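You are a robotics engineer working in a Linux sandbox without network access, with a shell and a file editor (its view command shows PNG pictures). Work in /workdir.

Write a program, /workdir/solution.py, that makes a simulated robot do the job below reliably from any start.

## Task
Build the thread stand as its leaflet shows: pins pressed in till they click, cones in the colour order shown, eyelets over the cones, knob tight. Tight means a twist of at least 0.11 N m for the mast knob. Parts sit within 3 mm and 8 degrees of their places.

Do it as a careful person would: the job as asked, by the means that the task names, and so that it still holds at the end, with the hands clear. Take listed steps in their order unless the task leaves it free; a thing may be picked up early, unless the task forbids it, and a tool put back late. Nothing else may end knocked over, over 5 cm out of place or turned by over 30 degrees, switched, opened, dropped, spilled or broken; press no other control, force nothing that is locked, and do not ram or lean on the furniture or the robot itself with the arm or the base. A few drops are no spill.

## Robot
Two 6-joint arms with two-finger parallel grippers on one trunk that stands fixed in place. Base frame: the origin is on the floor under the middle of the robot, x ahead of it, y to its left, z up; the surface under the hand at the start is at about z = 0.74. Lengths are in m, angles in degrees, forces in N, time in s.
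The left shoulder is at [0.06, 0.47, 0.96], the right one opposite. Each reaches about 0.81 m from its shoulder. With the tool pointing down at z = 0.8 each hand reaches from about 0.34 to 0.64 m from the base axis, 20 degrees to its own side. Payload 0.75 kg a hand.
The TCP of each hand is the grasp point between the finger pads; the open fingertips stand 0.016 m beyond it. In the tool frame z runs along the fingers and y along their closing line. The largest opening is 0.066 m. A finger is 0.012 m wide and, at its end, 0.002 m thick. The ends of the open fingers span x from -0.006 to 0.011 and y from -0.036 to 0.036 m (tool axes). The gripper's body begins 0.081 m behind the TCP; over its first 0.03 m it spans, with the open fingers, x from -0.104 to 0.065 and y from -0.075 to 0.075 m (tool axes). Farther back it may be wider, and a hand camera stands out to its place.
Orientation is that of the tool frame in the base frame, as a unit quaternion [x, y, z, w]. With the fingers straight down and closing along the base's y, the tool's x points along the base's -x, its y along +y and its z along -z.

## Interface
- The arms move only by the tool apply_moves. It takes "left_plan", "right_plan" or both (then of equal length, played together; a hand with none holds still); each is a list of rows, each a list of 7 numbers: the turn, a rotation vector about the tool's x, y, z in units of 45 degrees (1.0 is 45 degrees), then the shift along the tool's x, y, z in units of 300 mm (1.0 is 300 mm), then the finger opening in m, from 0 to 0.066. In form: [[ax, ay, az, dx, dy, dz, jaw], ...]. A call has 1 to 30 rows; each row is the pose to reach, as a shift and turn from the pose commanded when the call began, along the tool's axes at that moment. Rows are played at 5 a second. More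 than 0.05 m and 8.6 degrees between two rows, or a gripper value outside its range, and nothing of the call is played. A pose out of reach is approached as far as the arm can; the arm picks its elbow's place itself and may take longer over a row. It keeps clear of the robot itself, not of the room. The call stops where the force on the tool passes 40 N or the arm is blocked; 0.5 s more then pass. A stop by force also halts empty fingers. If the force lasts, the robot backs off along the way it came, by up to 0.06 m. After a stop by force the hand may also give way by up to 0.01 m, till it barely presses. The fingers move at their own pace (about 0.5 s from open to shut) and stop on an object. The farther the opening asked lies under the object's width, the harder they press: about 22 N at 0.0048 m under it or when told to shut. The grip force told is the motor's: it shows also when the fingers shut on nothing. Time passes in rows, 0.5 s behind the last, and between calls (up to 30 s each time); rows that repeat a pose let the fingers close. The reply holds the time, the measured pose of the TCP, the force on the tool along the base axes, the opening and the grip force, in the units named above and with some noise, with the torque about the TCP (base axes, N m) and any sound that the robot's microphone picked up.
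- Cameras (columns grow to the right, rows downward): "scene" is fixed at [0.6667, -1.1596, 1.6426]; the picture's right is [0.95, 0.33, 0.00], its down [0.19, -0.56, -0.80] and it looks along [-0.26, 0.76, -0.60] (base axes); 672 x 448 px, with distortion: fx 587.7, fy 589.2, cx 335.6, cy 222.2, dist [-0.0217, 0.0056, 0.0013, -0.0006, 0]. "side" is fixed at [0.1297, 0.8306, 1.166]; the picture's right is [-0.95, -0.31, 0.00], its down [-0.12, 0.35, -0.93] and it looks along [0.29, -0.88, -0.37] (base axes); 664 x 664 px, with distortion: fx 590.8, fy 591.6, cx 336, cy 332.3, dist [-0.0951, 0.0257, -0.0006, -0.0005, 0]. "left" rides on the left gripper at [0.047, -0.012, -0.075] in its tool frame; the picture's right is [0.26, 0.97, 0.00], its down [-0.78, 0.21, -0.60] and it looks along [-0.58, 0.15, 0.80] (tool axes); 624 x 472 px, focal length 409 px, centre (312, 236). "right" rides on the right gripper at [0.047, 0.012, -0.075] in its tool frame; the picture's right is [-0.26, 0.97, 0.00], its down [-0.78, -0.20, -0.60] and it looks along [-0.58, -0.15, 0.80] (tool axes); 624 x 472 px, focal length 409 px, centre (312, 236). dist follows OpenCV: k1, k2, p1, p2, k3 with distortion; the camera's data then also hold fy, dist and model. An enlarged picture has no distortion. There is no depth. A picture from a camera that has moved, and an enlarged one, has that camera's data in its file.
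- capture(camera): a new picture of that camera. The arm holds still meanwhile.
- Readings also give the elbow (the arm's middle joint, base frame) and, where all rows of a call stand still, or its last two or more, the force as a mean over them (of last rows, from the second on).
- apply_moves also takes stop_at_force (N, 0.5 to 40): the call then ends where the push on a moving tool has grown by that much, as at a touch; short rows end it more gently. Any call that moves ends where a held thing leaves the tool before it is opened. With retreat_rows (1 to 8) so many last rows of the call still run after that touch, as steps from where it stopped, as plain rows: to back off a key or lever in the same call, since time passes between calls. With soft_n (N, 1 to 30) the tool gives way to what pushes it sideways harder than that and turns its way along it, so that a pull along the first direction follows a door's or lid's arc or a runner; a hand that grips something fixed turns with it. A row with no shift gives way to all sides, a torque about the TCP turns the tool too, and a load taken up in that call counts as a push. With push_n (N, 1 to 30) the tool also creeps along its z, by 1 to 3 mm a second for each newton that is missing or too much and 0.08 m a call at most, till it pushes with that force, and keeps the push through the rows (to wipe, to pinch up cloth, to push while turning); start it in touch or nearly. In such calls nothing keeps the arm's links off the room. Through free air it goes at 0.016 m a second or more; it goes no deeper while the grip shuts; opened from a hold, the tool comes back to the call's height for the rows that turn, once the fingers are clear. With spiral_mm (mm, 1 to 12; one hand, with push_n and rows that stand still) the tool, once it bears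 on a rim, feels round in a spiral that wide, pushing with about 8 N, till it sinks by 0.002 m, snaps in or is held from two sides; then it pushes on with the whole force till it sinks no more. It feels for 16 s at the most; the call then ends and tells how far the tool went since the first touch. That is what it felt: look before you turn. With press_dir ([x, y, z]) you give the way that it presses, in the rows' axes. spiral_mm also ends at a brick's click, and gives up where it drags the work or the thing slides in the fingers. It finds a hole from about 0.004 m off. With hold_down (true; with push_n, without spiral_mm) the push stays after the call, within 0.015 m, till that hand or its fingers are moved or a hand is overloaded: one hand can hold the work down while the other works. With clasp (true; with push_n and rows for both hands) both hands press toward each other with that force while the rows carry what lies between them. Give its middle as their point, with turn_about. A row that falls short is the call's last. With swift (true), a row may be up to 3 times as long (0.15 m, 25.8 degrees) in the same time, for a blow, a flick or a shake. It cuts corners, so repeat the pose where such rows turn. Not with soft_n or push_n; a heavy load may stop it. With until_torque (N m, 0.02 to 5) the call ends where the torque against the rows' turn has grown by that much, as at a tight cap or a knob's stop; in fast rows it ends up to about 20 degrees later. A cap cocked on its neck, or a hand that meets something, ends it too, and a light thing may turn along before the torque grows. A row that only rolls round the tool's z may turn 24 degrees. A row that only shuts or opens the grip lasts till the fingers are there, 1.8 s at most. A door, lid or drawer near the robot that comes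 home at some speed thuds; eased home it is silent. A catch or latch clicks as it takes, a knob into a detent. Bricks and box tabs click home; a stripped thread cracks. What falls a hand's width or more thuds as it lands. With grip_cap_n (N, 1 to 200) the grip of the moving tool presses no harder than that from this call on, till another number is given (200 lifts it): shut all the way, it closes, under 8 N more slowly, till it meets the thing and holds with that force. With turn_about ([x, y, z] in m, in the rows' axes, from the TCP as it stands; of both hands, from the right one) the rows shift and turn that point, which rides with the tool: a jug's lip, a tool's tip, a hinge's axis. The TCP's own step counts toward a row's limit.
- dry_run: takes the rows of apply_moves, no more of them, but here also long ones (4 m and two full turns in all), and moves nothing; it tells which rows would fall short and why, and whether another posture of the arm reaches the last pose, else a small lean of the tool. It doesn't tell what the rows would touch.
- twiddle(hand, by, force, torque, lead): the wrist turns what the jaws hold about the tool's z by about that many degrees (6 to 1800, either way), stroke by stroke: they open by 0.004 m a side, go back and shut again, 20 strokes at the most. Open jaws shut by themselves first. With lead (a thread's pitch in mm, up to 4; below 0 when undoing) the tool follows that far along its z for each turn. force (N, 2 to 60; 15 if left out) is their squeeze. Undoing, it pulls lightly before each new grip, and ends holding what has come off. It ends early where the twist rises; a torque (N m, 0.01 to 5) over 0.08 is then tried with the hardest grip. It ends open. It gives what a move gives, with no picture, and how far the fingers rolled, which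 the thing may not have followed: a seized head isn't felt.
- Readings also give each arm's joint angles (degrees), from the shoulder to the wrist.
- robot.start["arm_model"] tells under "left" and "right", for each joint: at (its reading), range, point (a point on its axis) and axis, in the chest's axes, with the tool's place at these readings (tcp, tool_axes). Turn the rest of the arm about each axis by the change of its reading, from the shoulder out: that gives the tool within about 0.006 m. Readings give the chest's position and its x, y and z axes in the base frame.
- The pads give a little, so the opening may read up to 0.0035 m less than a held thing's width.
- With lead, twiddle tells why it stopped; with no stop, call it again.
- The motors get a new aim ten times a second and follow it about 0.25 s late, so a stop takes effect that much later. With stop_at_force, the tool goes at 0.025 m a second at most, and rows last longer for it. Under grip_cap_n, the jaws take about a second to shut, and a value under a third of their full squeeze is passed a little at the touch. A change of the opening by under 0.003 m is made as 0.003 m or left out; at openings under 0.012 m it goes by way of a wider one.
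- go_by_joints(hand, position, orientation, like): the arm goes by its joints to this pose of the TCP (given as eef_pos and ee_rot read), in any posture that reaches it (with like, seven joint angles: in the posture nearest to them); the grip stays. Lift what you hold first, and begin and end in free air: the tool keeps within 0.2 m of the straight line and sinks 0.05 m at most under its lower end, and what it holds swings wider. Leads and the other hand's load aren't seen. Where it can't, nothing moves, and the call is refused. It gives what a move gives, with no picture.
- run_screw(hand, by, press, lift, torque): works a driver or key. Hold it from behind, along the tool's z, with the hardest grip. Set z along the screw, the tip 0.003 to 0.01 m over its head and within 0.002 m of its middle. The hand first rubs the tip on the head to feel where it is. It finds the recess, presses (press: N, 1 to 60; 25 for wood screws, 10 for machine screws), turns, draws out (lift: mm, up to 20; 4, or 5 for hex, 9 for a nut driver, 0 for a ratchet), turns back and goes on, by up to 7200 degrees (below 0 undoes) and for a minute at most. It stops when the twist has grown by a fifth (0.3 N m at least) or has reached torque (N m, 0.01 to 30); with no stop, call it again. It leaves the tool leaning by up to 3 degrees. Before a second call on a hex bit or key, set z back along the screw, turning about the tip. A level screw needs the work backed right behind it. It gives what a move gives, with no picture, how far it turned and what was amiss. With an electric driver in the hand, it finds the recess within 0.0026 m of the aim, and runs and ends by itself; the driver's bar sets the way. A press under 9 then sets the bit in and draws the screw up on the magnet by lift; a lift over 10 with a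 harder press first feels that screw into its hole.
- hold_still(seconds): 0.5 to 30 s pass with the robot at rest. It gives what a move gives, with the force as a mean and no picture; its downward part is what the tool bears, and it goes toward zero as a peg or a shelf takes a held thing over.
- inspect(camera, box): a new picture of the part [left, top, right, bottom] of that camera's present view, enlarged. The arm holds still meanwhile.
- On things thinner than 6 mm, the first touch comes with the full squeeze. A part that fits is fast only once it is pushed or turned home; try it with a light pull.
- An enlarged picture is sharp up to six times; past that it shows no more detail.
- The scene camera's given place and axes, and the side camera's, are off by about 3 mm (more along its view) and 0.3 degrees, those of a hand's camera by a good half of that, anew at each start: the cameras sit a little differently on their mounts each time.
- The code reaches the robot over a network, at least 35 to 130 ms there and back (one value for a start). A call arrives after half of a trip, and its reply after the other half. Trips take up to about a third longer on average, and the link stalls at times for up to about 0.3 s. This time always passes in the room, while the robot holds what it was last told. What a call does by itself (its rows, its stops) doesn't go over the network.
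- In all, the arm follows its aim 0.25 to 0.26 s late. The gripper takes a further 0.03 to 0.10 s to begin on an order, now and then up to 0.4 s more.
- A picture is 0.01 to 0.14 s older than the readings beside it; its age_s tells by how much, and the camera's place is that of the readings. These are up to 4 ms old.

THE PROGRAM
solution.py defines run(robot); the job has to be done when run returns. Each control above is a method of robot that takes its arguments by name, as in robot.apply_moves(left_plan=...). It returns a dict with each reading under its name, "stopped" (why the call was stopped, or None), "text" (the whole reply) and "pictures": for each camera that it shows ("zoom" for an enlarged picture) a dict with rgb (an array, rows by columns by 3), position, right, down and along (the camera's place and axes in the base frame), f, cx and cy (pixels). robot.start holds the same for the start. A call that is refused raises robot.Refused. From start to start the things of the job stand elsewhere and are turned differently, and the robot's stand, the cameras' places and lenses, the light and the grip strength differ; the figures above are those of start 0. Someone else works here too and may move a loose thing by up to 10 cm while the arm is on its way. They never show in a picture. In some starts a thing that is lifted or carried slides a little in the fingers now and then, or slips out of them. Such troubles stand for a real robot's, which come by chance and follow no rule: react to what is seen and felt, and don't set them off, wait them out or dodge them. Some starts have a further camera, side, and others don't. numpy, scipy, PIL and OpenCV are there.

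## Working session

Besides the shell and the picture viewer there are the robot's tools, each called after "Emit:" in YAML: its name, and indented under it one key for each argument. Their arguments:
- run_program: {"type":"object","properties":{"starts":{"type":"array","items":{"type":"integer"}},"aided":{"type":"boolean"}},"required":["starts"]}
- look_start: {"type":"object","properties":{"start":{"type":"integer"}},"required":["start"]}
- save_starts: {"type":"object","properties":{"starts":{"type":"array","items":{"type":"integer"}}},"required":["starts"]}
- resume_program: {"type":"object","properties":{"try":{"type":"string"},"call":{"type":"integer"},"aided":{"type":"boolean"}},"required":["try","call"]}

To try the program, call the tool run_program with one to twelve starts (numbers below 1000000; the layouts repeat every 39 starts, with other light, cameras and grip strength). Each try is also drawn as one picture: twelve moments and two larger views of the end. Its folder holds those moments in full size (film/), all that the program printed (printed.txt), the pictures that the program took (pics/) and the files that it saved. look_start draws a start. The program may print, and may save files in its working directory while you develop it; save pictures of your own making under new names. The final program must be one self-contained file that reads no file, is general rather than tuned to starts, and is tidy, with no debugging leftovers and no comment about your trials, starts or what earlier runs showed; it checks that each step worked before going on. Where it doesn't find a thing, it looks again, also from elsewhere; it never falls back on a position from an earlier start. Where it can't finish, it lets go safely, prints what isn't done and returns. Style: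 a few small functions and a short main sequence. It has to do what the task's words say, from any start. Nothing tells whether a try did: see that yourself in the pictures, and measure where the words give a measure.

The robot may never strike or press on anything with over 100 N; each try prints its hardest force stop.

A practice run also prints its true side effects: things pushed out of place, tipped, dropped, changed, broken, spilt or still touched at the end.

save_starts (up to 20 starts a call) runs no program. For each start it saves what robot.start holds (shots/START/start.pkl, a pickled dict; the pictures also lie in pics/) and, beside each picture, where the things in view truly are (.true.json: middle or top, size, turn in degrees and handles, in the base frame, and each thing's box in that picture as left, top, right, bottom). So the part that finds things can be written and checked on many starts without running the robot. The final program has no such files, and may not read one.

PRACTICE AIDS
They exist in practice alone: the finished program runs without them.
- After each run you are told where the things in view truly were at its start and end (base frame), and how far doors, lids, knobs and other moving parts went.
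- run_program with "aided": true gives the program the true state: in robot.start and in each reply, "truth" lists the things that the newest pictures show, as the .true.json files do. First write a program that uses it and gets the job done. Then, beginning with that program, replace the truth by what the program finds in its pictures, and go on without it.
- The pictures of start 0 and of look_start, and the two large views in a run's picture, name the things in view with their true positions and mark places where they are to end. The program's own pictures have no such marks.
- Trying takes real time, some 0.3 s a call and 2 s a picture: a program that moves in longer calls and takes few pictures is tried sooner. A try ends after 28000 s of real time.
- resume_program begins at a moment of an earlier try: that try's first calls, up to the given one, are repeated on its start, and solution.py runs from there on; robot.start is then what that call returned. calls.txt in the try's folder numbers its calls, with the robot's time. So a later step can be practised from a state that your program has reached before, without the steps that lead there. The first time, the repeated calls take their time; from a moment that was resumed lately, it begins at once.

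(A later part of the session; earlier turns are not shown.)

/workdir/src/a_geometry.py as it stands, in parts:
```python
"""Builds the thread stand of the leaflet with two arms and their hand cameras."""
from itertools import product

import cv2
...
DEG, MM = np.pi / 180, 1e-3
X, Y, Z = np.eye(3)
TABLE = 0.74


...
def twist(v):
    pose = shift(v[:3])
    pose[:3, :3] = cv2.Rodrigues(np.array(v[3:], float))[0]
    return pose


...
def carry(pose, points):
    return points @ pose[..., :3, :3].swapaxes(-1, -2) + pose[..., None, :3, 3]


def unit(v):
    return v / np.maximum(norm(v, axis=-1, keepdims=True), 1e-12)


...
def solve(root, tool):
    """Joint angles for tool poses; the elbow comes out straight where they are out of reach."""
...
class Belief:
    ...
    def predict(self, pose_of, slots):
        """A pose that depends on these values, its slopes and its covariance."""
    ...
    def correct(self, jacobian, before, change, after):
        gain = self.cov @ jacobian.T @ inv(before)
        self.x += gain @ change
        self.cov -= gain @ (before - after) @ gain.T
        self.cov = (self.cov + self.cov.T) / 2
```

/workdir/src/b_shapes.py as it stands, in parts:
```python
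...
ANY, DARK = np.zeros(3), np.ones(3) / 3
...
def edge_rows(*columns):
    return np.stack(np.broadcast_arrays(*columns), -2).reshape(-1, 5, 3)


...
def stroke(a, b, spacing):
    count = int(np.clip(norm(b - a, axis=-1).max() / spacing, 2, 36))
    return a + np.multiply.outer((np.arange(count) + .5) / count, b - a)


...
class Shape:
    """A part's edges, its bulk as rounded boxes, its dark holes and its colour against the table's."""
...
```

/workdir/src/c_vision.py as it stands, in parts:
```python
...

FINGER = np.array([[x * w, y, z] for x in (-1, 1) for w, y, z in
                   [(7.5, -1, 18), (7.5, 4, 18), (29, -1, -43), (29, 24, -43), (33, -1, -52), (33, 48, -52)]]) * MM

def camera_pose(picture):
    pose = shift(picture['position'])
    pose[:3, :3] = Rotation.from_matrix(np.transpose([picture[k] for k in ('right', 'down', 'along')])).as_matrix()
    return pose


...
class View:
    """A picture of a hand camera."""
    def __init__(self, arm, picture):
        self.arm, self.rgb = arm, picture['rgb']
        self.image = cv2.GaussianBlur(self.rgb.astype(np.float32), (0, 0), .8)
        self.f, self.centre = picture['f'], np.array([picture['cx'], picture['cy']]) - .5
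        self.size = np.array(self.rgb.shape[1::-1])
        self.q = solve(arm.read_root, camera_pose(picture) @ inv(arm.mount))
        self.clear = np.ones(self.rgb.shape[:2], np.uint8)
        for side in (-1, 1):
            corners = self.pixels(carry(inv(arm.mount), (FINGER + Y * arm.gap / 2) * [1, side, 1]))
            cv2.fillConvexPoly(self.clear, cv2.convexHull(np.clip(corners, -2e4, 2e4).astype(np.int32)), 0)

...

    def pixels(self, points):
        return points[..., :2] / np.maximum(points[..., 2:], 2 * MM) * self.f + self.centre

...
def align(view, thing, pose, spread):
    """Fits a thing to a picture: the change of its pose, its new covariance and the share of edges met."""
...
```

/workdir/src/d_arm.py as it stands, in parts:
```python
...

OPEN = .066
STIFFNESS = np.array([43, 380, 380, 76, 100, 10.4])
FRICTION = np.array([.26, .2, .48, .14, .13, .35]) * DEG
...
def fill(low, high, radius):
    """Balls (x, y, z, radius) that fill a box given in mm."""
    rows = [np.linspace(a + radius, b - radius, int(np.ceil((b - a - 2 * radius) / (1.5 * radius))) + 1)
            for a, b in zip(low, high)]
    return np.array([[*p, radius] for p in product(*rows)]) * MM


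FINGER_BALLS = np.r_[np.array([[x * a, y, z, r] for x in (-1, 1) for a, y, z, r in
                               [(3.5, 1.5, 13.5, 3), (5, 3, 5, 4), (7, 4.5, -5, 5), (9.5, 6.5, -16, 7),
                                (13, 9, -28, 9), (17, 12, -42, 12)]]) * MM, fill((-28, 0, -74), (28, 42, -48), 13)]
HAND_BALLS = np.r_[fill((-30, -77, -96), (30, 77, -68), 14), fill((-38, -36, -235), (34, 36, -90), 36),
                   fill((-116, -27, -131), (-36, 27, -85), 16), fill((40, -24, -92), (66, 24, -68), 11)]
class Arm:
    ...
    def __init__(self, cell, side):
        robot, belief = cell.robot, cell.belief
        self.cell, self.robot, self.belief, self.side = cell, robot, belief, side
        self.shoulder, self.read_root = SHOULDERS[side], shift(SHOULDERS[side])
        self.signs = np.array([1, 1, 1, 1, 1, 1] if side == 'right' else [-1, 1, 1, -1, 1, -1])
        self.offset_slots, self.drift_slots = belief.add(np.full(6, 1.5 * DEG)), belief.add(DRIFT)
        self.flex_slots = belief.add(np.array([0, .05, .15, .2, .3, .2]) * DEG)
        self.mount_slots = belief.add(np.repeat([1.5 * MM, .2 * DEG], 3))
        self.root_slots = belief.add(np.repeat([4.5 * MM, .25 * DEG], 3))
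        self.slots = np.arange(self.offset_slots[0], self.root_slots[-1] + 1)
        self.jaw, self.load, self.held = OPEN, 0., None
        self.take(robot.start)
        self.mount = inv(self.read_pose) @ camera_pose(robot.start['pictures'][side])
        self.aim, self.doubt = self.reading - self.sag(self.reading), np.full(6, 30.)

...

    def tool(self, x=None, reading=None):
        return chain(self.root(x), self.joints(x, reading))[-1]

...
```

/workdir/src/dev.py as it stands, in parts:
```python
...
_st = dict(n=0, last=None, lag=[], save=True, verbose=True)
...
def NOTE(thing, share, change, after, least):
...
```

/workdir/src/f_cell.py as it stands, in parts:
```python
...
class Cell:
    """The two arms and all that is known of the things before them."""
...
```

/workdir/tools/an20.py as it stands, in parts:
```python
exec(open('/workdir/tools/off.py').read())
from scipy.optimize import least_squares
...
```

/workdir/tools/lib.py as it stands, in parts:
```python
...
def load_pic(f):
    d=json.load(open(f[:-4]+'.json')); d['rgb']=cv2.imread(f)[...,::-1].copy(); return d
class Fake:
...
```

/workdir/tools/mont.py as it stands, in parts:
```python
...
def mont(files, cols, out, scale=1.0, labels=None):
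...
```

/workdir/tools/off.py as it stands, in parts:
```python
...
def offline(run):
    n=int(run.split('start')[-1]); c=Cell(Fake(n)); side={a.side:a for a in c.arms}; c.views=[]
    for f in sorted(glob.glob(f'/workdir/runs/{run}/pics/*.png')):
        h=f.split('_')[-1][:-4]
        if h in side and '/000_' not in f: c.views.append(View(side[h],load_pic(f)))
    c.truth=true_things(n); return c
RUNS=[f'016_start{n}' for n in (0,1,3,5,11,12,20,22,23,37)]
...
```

```bash
cd /workdir && python - <<'E'
p='src/b_shapes.py'; s=open(p).read()
s+='''

# A finger's corners from the tip to the root, and its carriage; y counts from half the opening.
FINGER = np.array([[-1.3, .6, 16], [8.6, .6, 16], [8.6, 2.1, 16], [-1.3, 2.1, 16],
                   [-21.4, 5.7, -41.4], [19.3, 5.7, -41.4], [19.3, 30.2, -41.4], [-21.4, 30.2, -41.4]]) * MM
CARRIAGE = np.array(list(product((-24, 22), (4, 50), (-48, -70)))) * MM


def open_fingers():
    """The edges of the open fingers as their own camera sees them."""
    pieces = []
    for side, (first, second, share) in product((-1, 1), [(0, 1, 1), (0, 4, .6), (2, 6, .4)]):
        corners = (FINGER + Y * OPEN / 2) * [1, side, 1]
        a, b = corners[first], corners[first] + share * (corners[second] - corners[first])
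        eye = unit([.047, 0, -.075] - a)
        out = np.cross(eye, unit(b - a))
        out *= np.sign(out @ (a - corners.mean(0)))
        pieces.append((edge_rows(stroke(a, b, MM), unit(b - a), .1 * out + eye, .1 * out - eye, DARK), [], []))
    return Shape(*pieces)
'''
open(p,'w').write(s)
p='src/a_geometry.py'; s=open(p).read()
s=s.replace("TABLE = 0.74\n","TABLE, OPEN = .74, .066\n"); open(p,'w').write(s)
p='src/d_arm.py'; s=open(p).read()
s=s.replace("OPEN = .066\n","").replace("self.mount = inv(","self.read_mount = inv(").replace("[1.5 * MM, .2 * DEG]","[2 * MM, .2 * DEG]")
s=s.replace('''    def tool(self, x=None, reading=None):''','''    def mount(self, x=None):
        return self.read_mount @ twist((self.belief.x if x is None else x)[self.mount_slots])

    def tool(self, x=None, reading=None):''')
a=s.index("FINGER_BALLS = "); b=s.index("HAND_BALLS = ")
s=s[:a]+'''FINGER_BALLS = np.r_[np.array([[3.7 - .08 * d + x * (3 + .15 * d), 1.3 + .29 * d, 16 - d, 1.6 + .2 * d] for x in (-1, 0, 1)
                               for d in (1.5, 5, 10, 16, 24, 34, 46, 58)]) * MM, fill((-26, 2, -74), (24, 48, -48), 13)]
'''+s[b:]
open(p,'w').write(s)
p='src/c_vision.py'; s=open(p).read()
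a=s.index("FINGER = "); b=s.index("def camera_pose")
s=s[:a]+s[b:]
a=s.index("        self.q = solve("); b=s.index("    def pixels")
s=s[:a]+'''        self.q = solve(arm.read_root, camera_pose(picture) @ inv(arm.read_mount))
        self.clear = np.ones(self.rgb.shape[:2], np.uint8)
        for side, part in product((-1, 1), (FINGER, CARRIAGE)):
            corners = self.pixels(carry(inv(arm.mount()), (part + Y * arm.gap / 2) * [1, side, 1]))
            cv2.fillConvexPoly(self.clear, cv2.convexHull(np.clip(corners, -2e4, 2e4).astype(np.int32)), 0)
        self.clear = cv2.erode(self.clear, np.ones((3, 3), np.uint8), iterations=int(self.f / 100))

    def camera(self, x=None):
        return self.arm.tool(x, self.q) @ self.arm.mount(x)

'''+s[b:]
s=s.replace('''TONES = ''','''def calibrate_mount(arm, views):
    """Finds how a camera sits on its hand from where it shows the open fingers."""
    view, fingers = copy(views[0]), SimpleNamespace(shape=open_fingers())
    view.image, view.shows = np.max([v.image for v in views], 0), lambda points, _: points[:, 2] > 0
    view.clear = np.ones_like(view.clear)
    pose, jacobian, spread = arm.belief.predict(lambda x: inv(arm.mount(x)), arm.mount_slots)
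    change, after, share = align(view, fingers, pose, spread)
    fingers.name = 'fingers'; NOTE(fingers, share, change, after, .6)  # dev
    if share > .6:
        arm.belief.correct(jacobian, spread, change, after + np.diag(np.repeat([.4 * MM, .1 * DEG], 3) ** 2))


TONES = ''')
open(p,'w').write(s)
p='src/a_geometry.py'; s=open(p).read()
s=s.replace("from itertools import product\n","from copy import copy\nfrom itertools import product\nfrom types import SimpleNamespace\n"); open(p,'w').write(s)
p='tools/off.py'; s=open(p).read()
s=s.replace('''    c.truth=true_things(n); return c''','''    for a in c.arms: calibrate_mount(a,[v for v in c.views if v.arm is a])
    c.views=[View(side[f.split('_')[-1][:-4]],load_pic(f)) for f in sorted(glob.glob(f'/workdir/runs/{run}/pics/*.png')) if f.split('_')[-1][:-4] in side and '/000_' not in f]
    c.truth=true_things(n); return c''')
open(p,'w').write(s)
E
cat > tools/an18.py <<'E'
exec(open('/workdir/tools/off.py').read())
ims=[]
def show(v):
    im=np.clip(v.rgb[...,::-1]*1.6,0,255).astype(np.uint8); cs,_=cv2.findContours(v.clear,cv2.RETR_LIST,cv2.CHAIN_APPROX_NONE); cv2.drawContours(im,cs,-1,(0,255,255),1); ims.append(im)
for run in RUNS: c=offline(run)
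_st['verbose']=False
for run,idx in(('016_start3',(0,9)),('016_start5',(0,9))):
    c=offline(run)
    for i in idx: show(c.views[i])
c=Cell(Fake(4)); R=c.arms[1]; R.gap=.0063
for f in sorted(glob.glob('runs/014_start4/pics/*right.png'))[-3:-1]: show(View(R,load_pic(f)))
mont(ims,3,'view/a.png',.8)
E
python tools/an18.py
```

```text
   fit 1 l fingers share 0.96 n 140 w 1.1 d [ 0.3  1.2 -0.9] [-0.1 -0.1 -0. ] sd [0.04 0.05 0.13 0.13 0.15 0.09] 
   fit 2 r fingers share 0.99 n 140 w 0.9 d [0.2 0.1 1.2] [ 0.  -0.1  0.1] sd [0.04 0.05 0.13 0.13 0.15 0.08] 
   fit 3 l fingers share 0.99 n 140 w 0.8 d [ 1.3  0.5 -0.4] [-0.1 -0.  -0. ] sd [0.04 0.05 0.13 0.13 0.15 0.08] 
   fit 4 r fingers share 0.96 n 140 w 1.5 d [-1.3 -1.   0.9] [ 0.2 -0.1 -0.1] sd [0.05 0.05 0.13 0.13 0.15 0.09] 
   fit 5 l fingers share 0.95 n 140 w 2.4 d [ 2.   1.3 -2.7] [-0.2 -0.2  0.2] sd [0.04 0.05 0.13 0.14 0.15 0.08] 
   fit 6 r fingers share 0.98 n 140 w 2.6 d [ 4.3  0.6 -2.2] [ 0.1 -0.1 -0.1] sd [0.04 0.05 0.12 0.13 0.15 0.08] 
   fit 7 l fingers share 0.99 n 140 w 1.5 d [-1.6  1.7  1.1] [-0.1 -0.1  0.1] sd [0.05 0.05 0.13 0.13 0.15 0.09] 
   fit 8 r fingers share 1.00 n 140 w 1.7 d [-2.7  1.9  0.4] [ 0.  -0.  -0.1] sd [0.04 0.05 0.12 0.13 0.15 0.09] 
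   fit 9 l fingers share 0.98 n 140 w 3.2 d [-4.1  0.1  4.9] [-0.   0.   0.1] sd [0.05 0.05 0.14 0.13 0.16 0.09] 
   fit 10 r fingers share 1.00 n 140 w 0.9 d [ 0.3 -1.1 -0.4] [ 0.1 -0.  -0. ] sd [0.04 0.05 0.13 0.13 0.15 0.08] 
   fit 11 l fingers share 0.99 n 140 w 1.4 d [1.2 1.  1.7] [-0.  -0.1 -0.1] sd [0.04 0.05 0.13 0.13 0.15 0.08] 
   fit 12 r fingers share 1.00 n 140 w 3.1 d [-3.3  1.6  5. ] [-0.  -0.1 -0.1] sd [0.05 0.05 0.14 0.13 0.16 0.09] 
   fit 13 l fingers share 1.00 n 140 w 1.5 d [-2.  -0.2  1.9] [-0.1 -0.1  0.1] sd [0.04 0.05 0.13 0.13 0.15 0.09] 
   fit 14 r fingers share 0.99 n 140 w 1.2 d [-0.5 -1.9  1.1] [ 0.1 -0.   0. ] sd [0.04 0.05 0.13 0.13 0.15 0.09] 
   fit 15 l fingers share 1.00 n 140 w 2.1 d [-1.4 -1.2  3.2] [-0.1 -0.   0.2] sd [0.05 0.05 0.13 0.13 0.15 0.09] 
   fit 16 r fingers share 1.00 n 140 w 1.3 d [-0.6  0.5  2.5] [-0.1 -0.   0. ] sd [0.04 0.05 0.13 0.13 0.15 0.09] 
   fit 17 l fingers share 0.99 n 140 w 1.1 d [-0.5  1.1  0.7] [ 0.  -0.2 -0. ] sd [0.04 0.05 0.13 0.13 0.15 0.08] 
   fit 18 r fingers share 0.99 n 140 w 1.0 d [ 1.2 -0.9  0. ] [ 0.  -0.1  0.1] sd [0.04 0.05 0.13 0.13 0.15 0.08] 
   fit 19 l fingers share 0.99 n 140 w 1.3 d [-1.9  0.6 -1.3] [-0.  -0.1 -0. ] sd [0.04 0.05 0.13 0.13 0.15 0.09] 
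   fit 20 r fingers share 0.98 n 140 w 1.0 d [ 0.9 -0.4  1. ] [ 0.1 -0.  -0.1] sd [0.04 0.05 0.14 0.13 0.15 0.08] 
```

View /workdir/view/a.png

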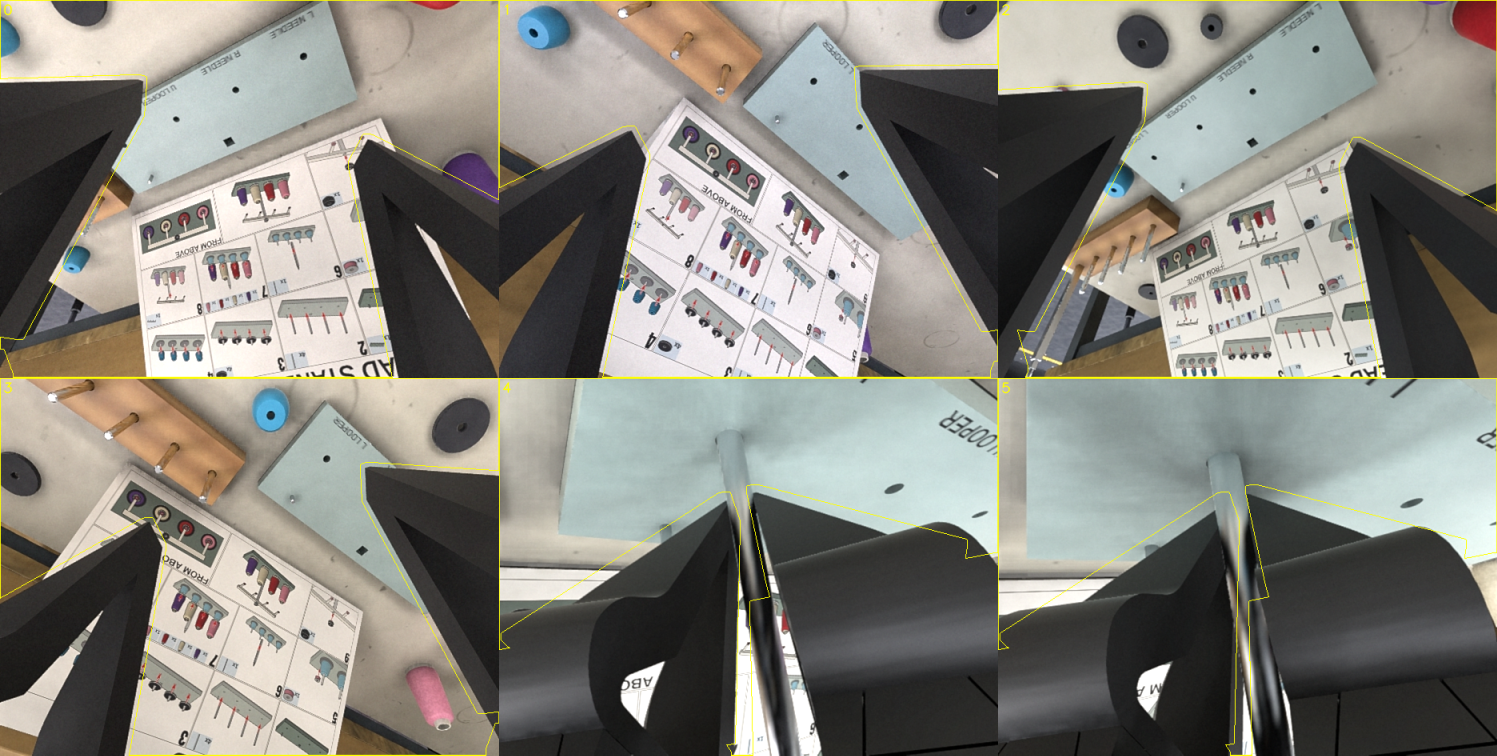

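```bash
cd /workdir; ls; wc -l src/*.py exp/*.py tools/*.py; cat build.py; cat src/a_geometry.py
```

```text
build.py
exp
pics
runs
shots
solution.py
src
src_old1
start0
tools
view
   161 src/a_geometry.py
   135 src/b_shapes.py
   205 src/c_vision.py
   154 src/d_arm.py
    35 src/dev.py
    79 src/e_plan.py
    50 src/f_cell.py
    53 exp/common.py
    39 exp/e1.py
    25 exp/e2.py
    21 exp/e3.py
    19 exp/e4.py
    16 exp/e5.py
     8 exp/e6.py
    41 tools/an1.py
    21 tools/an10.py
    18 tools/an11.py
     7 tools/an12.py
    30 tools/an13.py
    31 tools/an14.py
    13 tools/an15.py
     9 tools/an16.py
    24 tools/an17.py
    12 tools/an18.py
    13 tools/an19.py
    21 tools/an2.py
    28 tools/an20.py
     8 tools/an21.py
     6 tools/an22.py
    29 tools/an3.py
    16 tools/an4.py
    18 tools/an5.py
    22 tools/an6.py
    12 tools/an7.py
    12 tools/an8.py
    13 tools/an9.py
    19 tools/cam.py
    47 tools/dev.py
    24 tools/kin.py
     9 tools/lib.py
    48 tools/mock.py
    15 tools/mont.py
    28 tools/off.py
    12 tools/plot.py
    20 tools/plot2.py
    32 tools/shapefit.py
     8 tools/truth.py
    51 tools/vis.py
  1717 total
import sys, glob
final = sys.argv[1] == 'final'
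text = ''.join(open(f).read() for f in sorted(glob.glob('/workdir/src/?_*.py')))
if final:
    text = ''.join(l for l in text.splitlines(True) if not l.rstrip().endswith('# dev'))
else:
    text += '\n\n' + open('/workdir/src/dev.py').read()
    for f in sys.argv[1:]:
        if f != 'dev': text += '\n\n' + open(f).read()
open('/workdir/solution.py', 'w').write(text)
compile(text, 'solution.py', 'exec'); print(len(text.splitlines()), 'lines')
"""Builds the thread stand of the leaflet with two arms and their hand cameras."""
from copy import copy
from itertools import product
from types import SimpleNamespace

import cv2
import numpy as np
from numpy.linalg import inv, norm
from scipy.sparse.csgraph import dijkstra
from scipy.spatial.distance import cdist
from scipy.spatial.transform import Rotation

DEG, MM = np.pi / 180, 1e-3
X, Y, Z = np.eye(3)
TABLE, OPEN = .74, .066


class Trouble(Exception):
    """A step did not work out."""


# ---------------------------------------------------------------- geometry

def shift(p):
    pose = np.tile(np.eye(4), np.shape(p)[:-1] + (1, 1))
    pose[..., :3, 3] = p
    return pose


def spin(axis, angle):
    i, j = (axis + 1) % 3, (axis + 2) % 3
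    pose = np.tile(np.eye(4), np.shape(angle) + (1, 1))
    pose[..., i, i] = pose[..., j, j] = np.cos(angle)
    pose[..., j, i], pose[..., i, j] = np.sin(angle), -np.sin(angle)
    return pose


def twist(v):
    pose = shift(v[:3])
    pose[:3, :3] = cv2.Rodrigues(np.array(v[3:], float))[0]
    return pose


def untwist(pose):
    return np.concatenate([pose[..., :3, 3], Rotation.from_matrix(pose[..., :3, :3]).as_rotvec()], -1)


def carry(pose, points):
    return points @ pose[..., :3, :3].swapaxes(-1, -2) + pose[..., None, :3, 3]


def unit(v):
    return v / np.maximum(norm(v, axis=-1, keepdims=True), 1e-12)


def heading(v):
    return np.arctan2(v[..., 1], v[..., 0])


def wrap(angle):
    return (angle + np.pi) % (2 * np.pi) - np.pi


def pointing(point, azimuth, tilt):
    """Tool pose at a point, with the fingers leaning from straight down toward an azimuth."""
    return shift(point) @ spin(2, azimuth) @ spin(1, np.pi - tilt)


def slopes(function, x, step=1e-5):
    here = function(x)
    return np.stack([(function(x + step * e) - here) / step for e in np.eye(len(x))], -1)


# -------------------------------------------------------------- kinematics

SHOULDERS = {'left': np.array([.06, .47, .96]), 'right': np.array([.06, -.47, .96])}
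UPPER, FORE, HAND = np.array([.05955, 0, .3]), .3, .19974
LINKS = [(2, 0 * Z), (1, 0 * Z), (1, UPPER), (2, FORE * Z), (1, 0 * Z), (2, 0 * Z)]
CRANK = np.arctan2(UPPER[0], UPPER[2])
LOWEST, HIGHEST = np.array([[-150, -98, 33, -165, 10, -165], [150, 66, 172, 165, 121, 165]]) * DEG
MASSES = [(1, .79, .75 * UPPER), (2, .32, .106 * Z), (3, .41, -.049 * Z), (4, .115, .047 * Z),
          (5, .74, np.array([-.019, 0, .105]))]


def chain(root, q):
    """Poses of the six joints and of the tool, from the pose of the shoulder."""
    poses = [root]
    for k, (axis, offset) in enumerate(LINKS):
        poses.append(poses[-1] @ shift(offset) @ spin(axis, q[..., k]))
    return poses[1:] + [poses[-1] @ shift(HAND * Z)]


def levers(poses, point):
    """How fast a point that rides with the tool moves with each joint."""
    return np.stack([np.cross(pose[..., :3, axis], point - pose[..., :3, 3])
                     for pose, (axis, _) in zip(poses, LINKS)], -1)


def weight_torques(q, load=0.):
    poses, torques = chain(np.eye(4), q), np.zeros(np.shape(q))
    for link, mass, at in MASSES + [(5, load, HAND * Z)]:
        centre = poses[link][..., :3, :3] @ at + poses[link][..., :3, 3]
        for k in range(1, link + 1):
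            axis, lever = poses[k][..., :3, LINKS[k][0]], centre - poses[k][..., :3, 3]
            torques[..., k] += 9.81 * mass * (axis[..., 1] * lever[..., 0] - axis[..., 0] * lever[..., 1])
    return torques


def solve(root, tool):
    """Joint angles for tool poses; the elbow comes out straight where they are out of reach."""
    tool = inv(root) @ tool
    wrist = tool[..., :3, 3] - HAND * tool[..., :3, 2]
    waist, upper = heading(wrist), norm(UPPER)
    bend = np.arccos(np.clip(((wrist ** 2).sum(-1) - upper ** 2 - FORE ** 2) / (2 * upper * FORE), -1, 1))
    lean = (np.arctan2(norm(wrist[..., :2], axis=-1), wrist[..., 2])
            - np.arctan2(FORE * np.sin(bend), upper + FORE * np.cos(bend)))
    rest = spin(1, -lean - bend) @ spin(2, -waist) @ tool
    return np.stack([waist, lean - CRANK, bend + CRANK, heading(rest[..., :, 2]),
                     np.arccos(np.clip(rest[..., 2, 2], -1, 1)), np.arctan2(rest[..., 2, 1], -rest[..., 2, 0])], -1)


def reachable(q):
    return ((q > LOWEST) & (q < HIGHEST)).all(-1)


# ------------------------------------------------------------------ belief

class Belief:
    """One Kalman filter over the arms' reading errors and the poses of all things."""

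    def __init__(self):
        self.x, self.cov = np.zeros(0), np.zeros((0, 0))

    def add(self, sigmas):
        slots = len(self.x) + np.arange(len(sigmas))
        self.x, self.cov = np.pad(self.x, (0, len(slots))), np.pad(self.cov, (0, len(slots)))
        self.fade(slots, sigmas)
        return slots

    def fade(self, slots, sigmas, keep=0.):
        """Forgets these values, or all but a share of them."""
        self.x[slots] *= keep
        self.cov[slots] *= keep
        self.cov[:, slots] *= keep
        self.cov[slots, slots] += (1 - keep ** 2) * np.square(sigmas)

    def predict(self, pose_of, slots):
        """A pose that depends on these values, its slopes and its covariance."""
        def varied(values):
            x = self.x.copy()
            x[slots] = values
            return untwist(inv(pose) @ pose_of(x))
        pose, jacobian = pose_of(self.x), np.zeros((6, len(self.x)))
        jacobian[:, slots] = slopes(varied, self.x[slots])
        return pose, jacobian, jacobian @ self.cov @ jacobian.T + np.diag(np.repeat([.1 * MM, .02 * DEG], 3) ** 2)

    def correct(self, jacobian, before, change, after):
        gain = self.cov @ jacobian.T @ inv(before)
        self.x += gain @ change
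        self.cov -= gain @ (before - after) @ gain.T
        self.cov = (self.cov + self.cov.T) / 2
```

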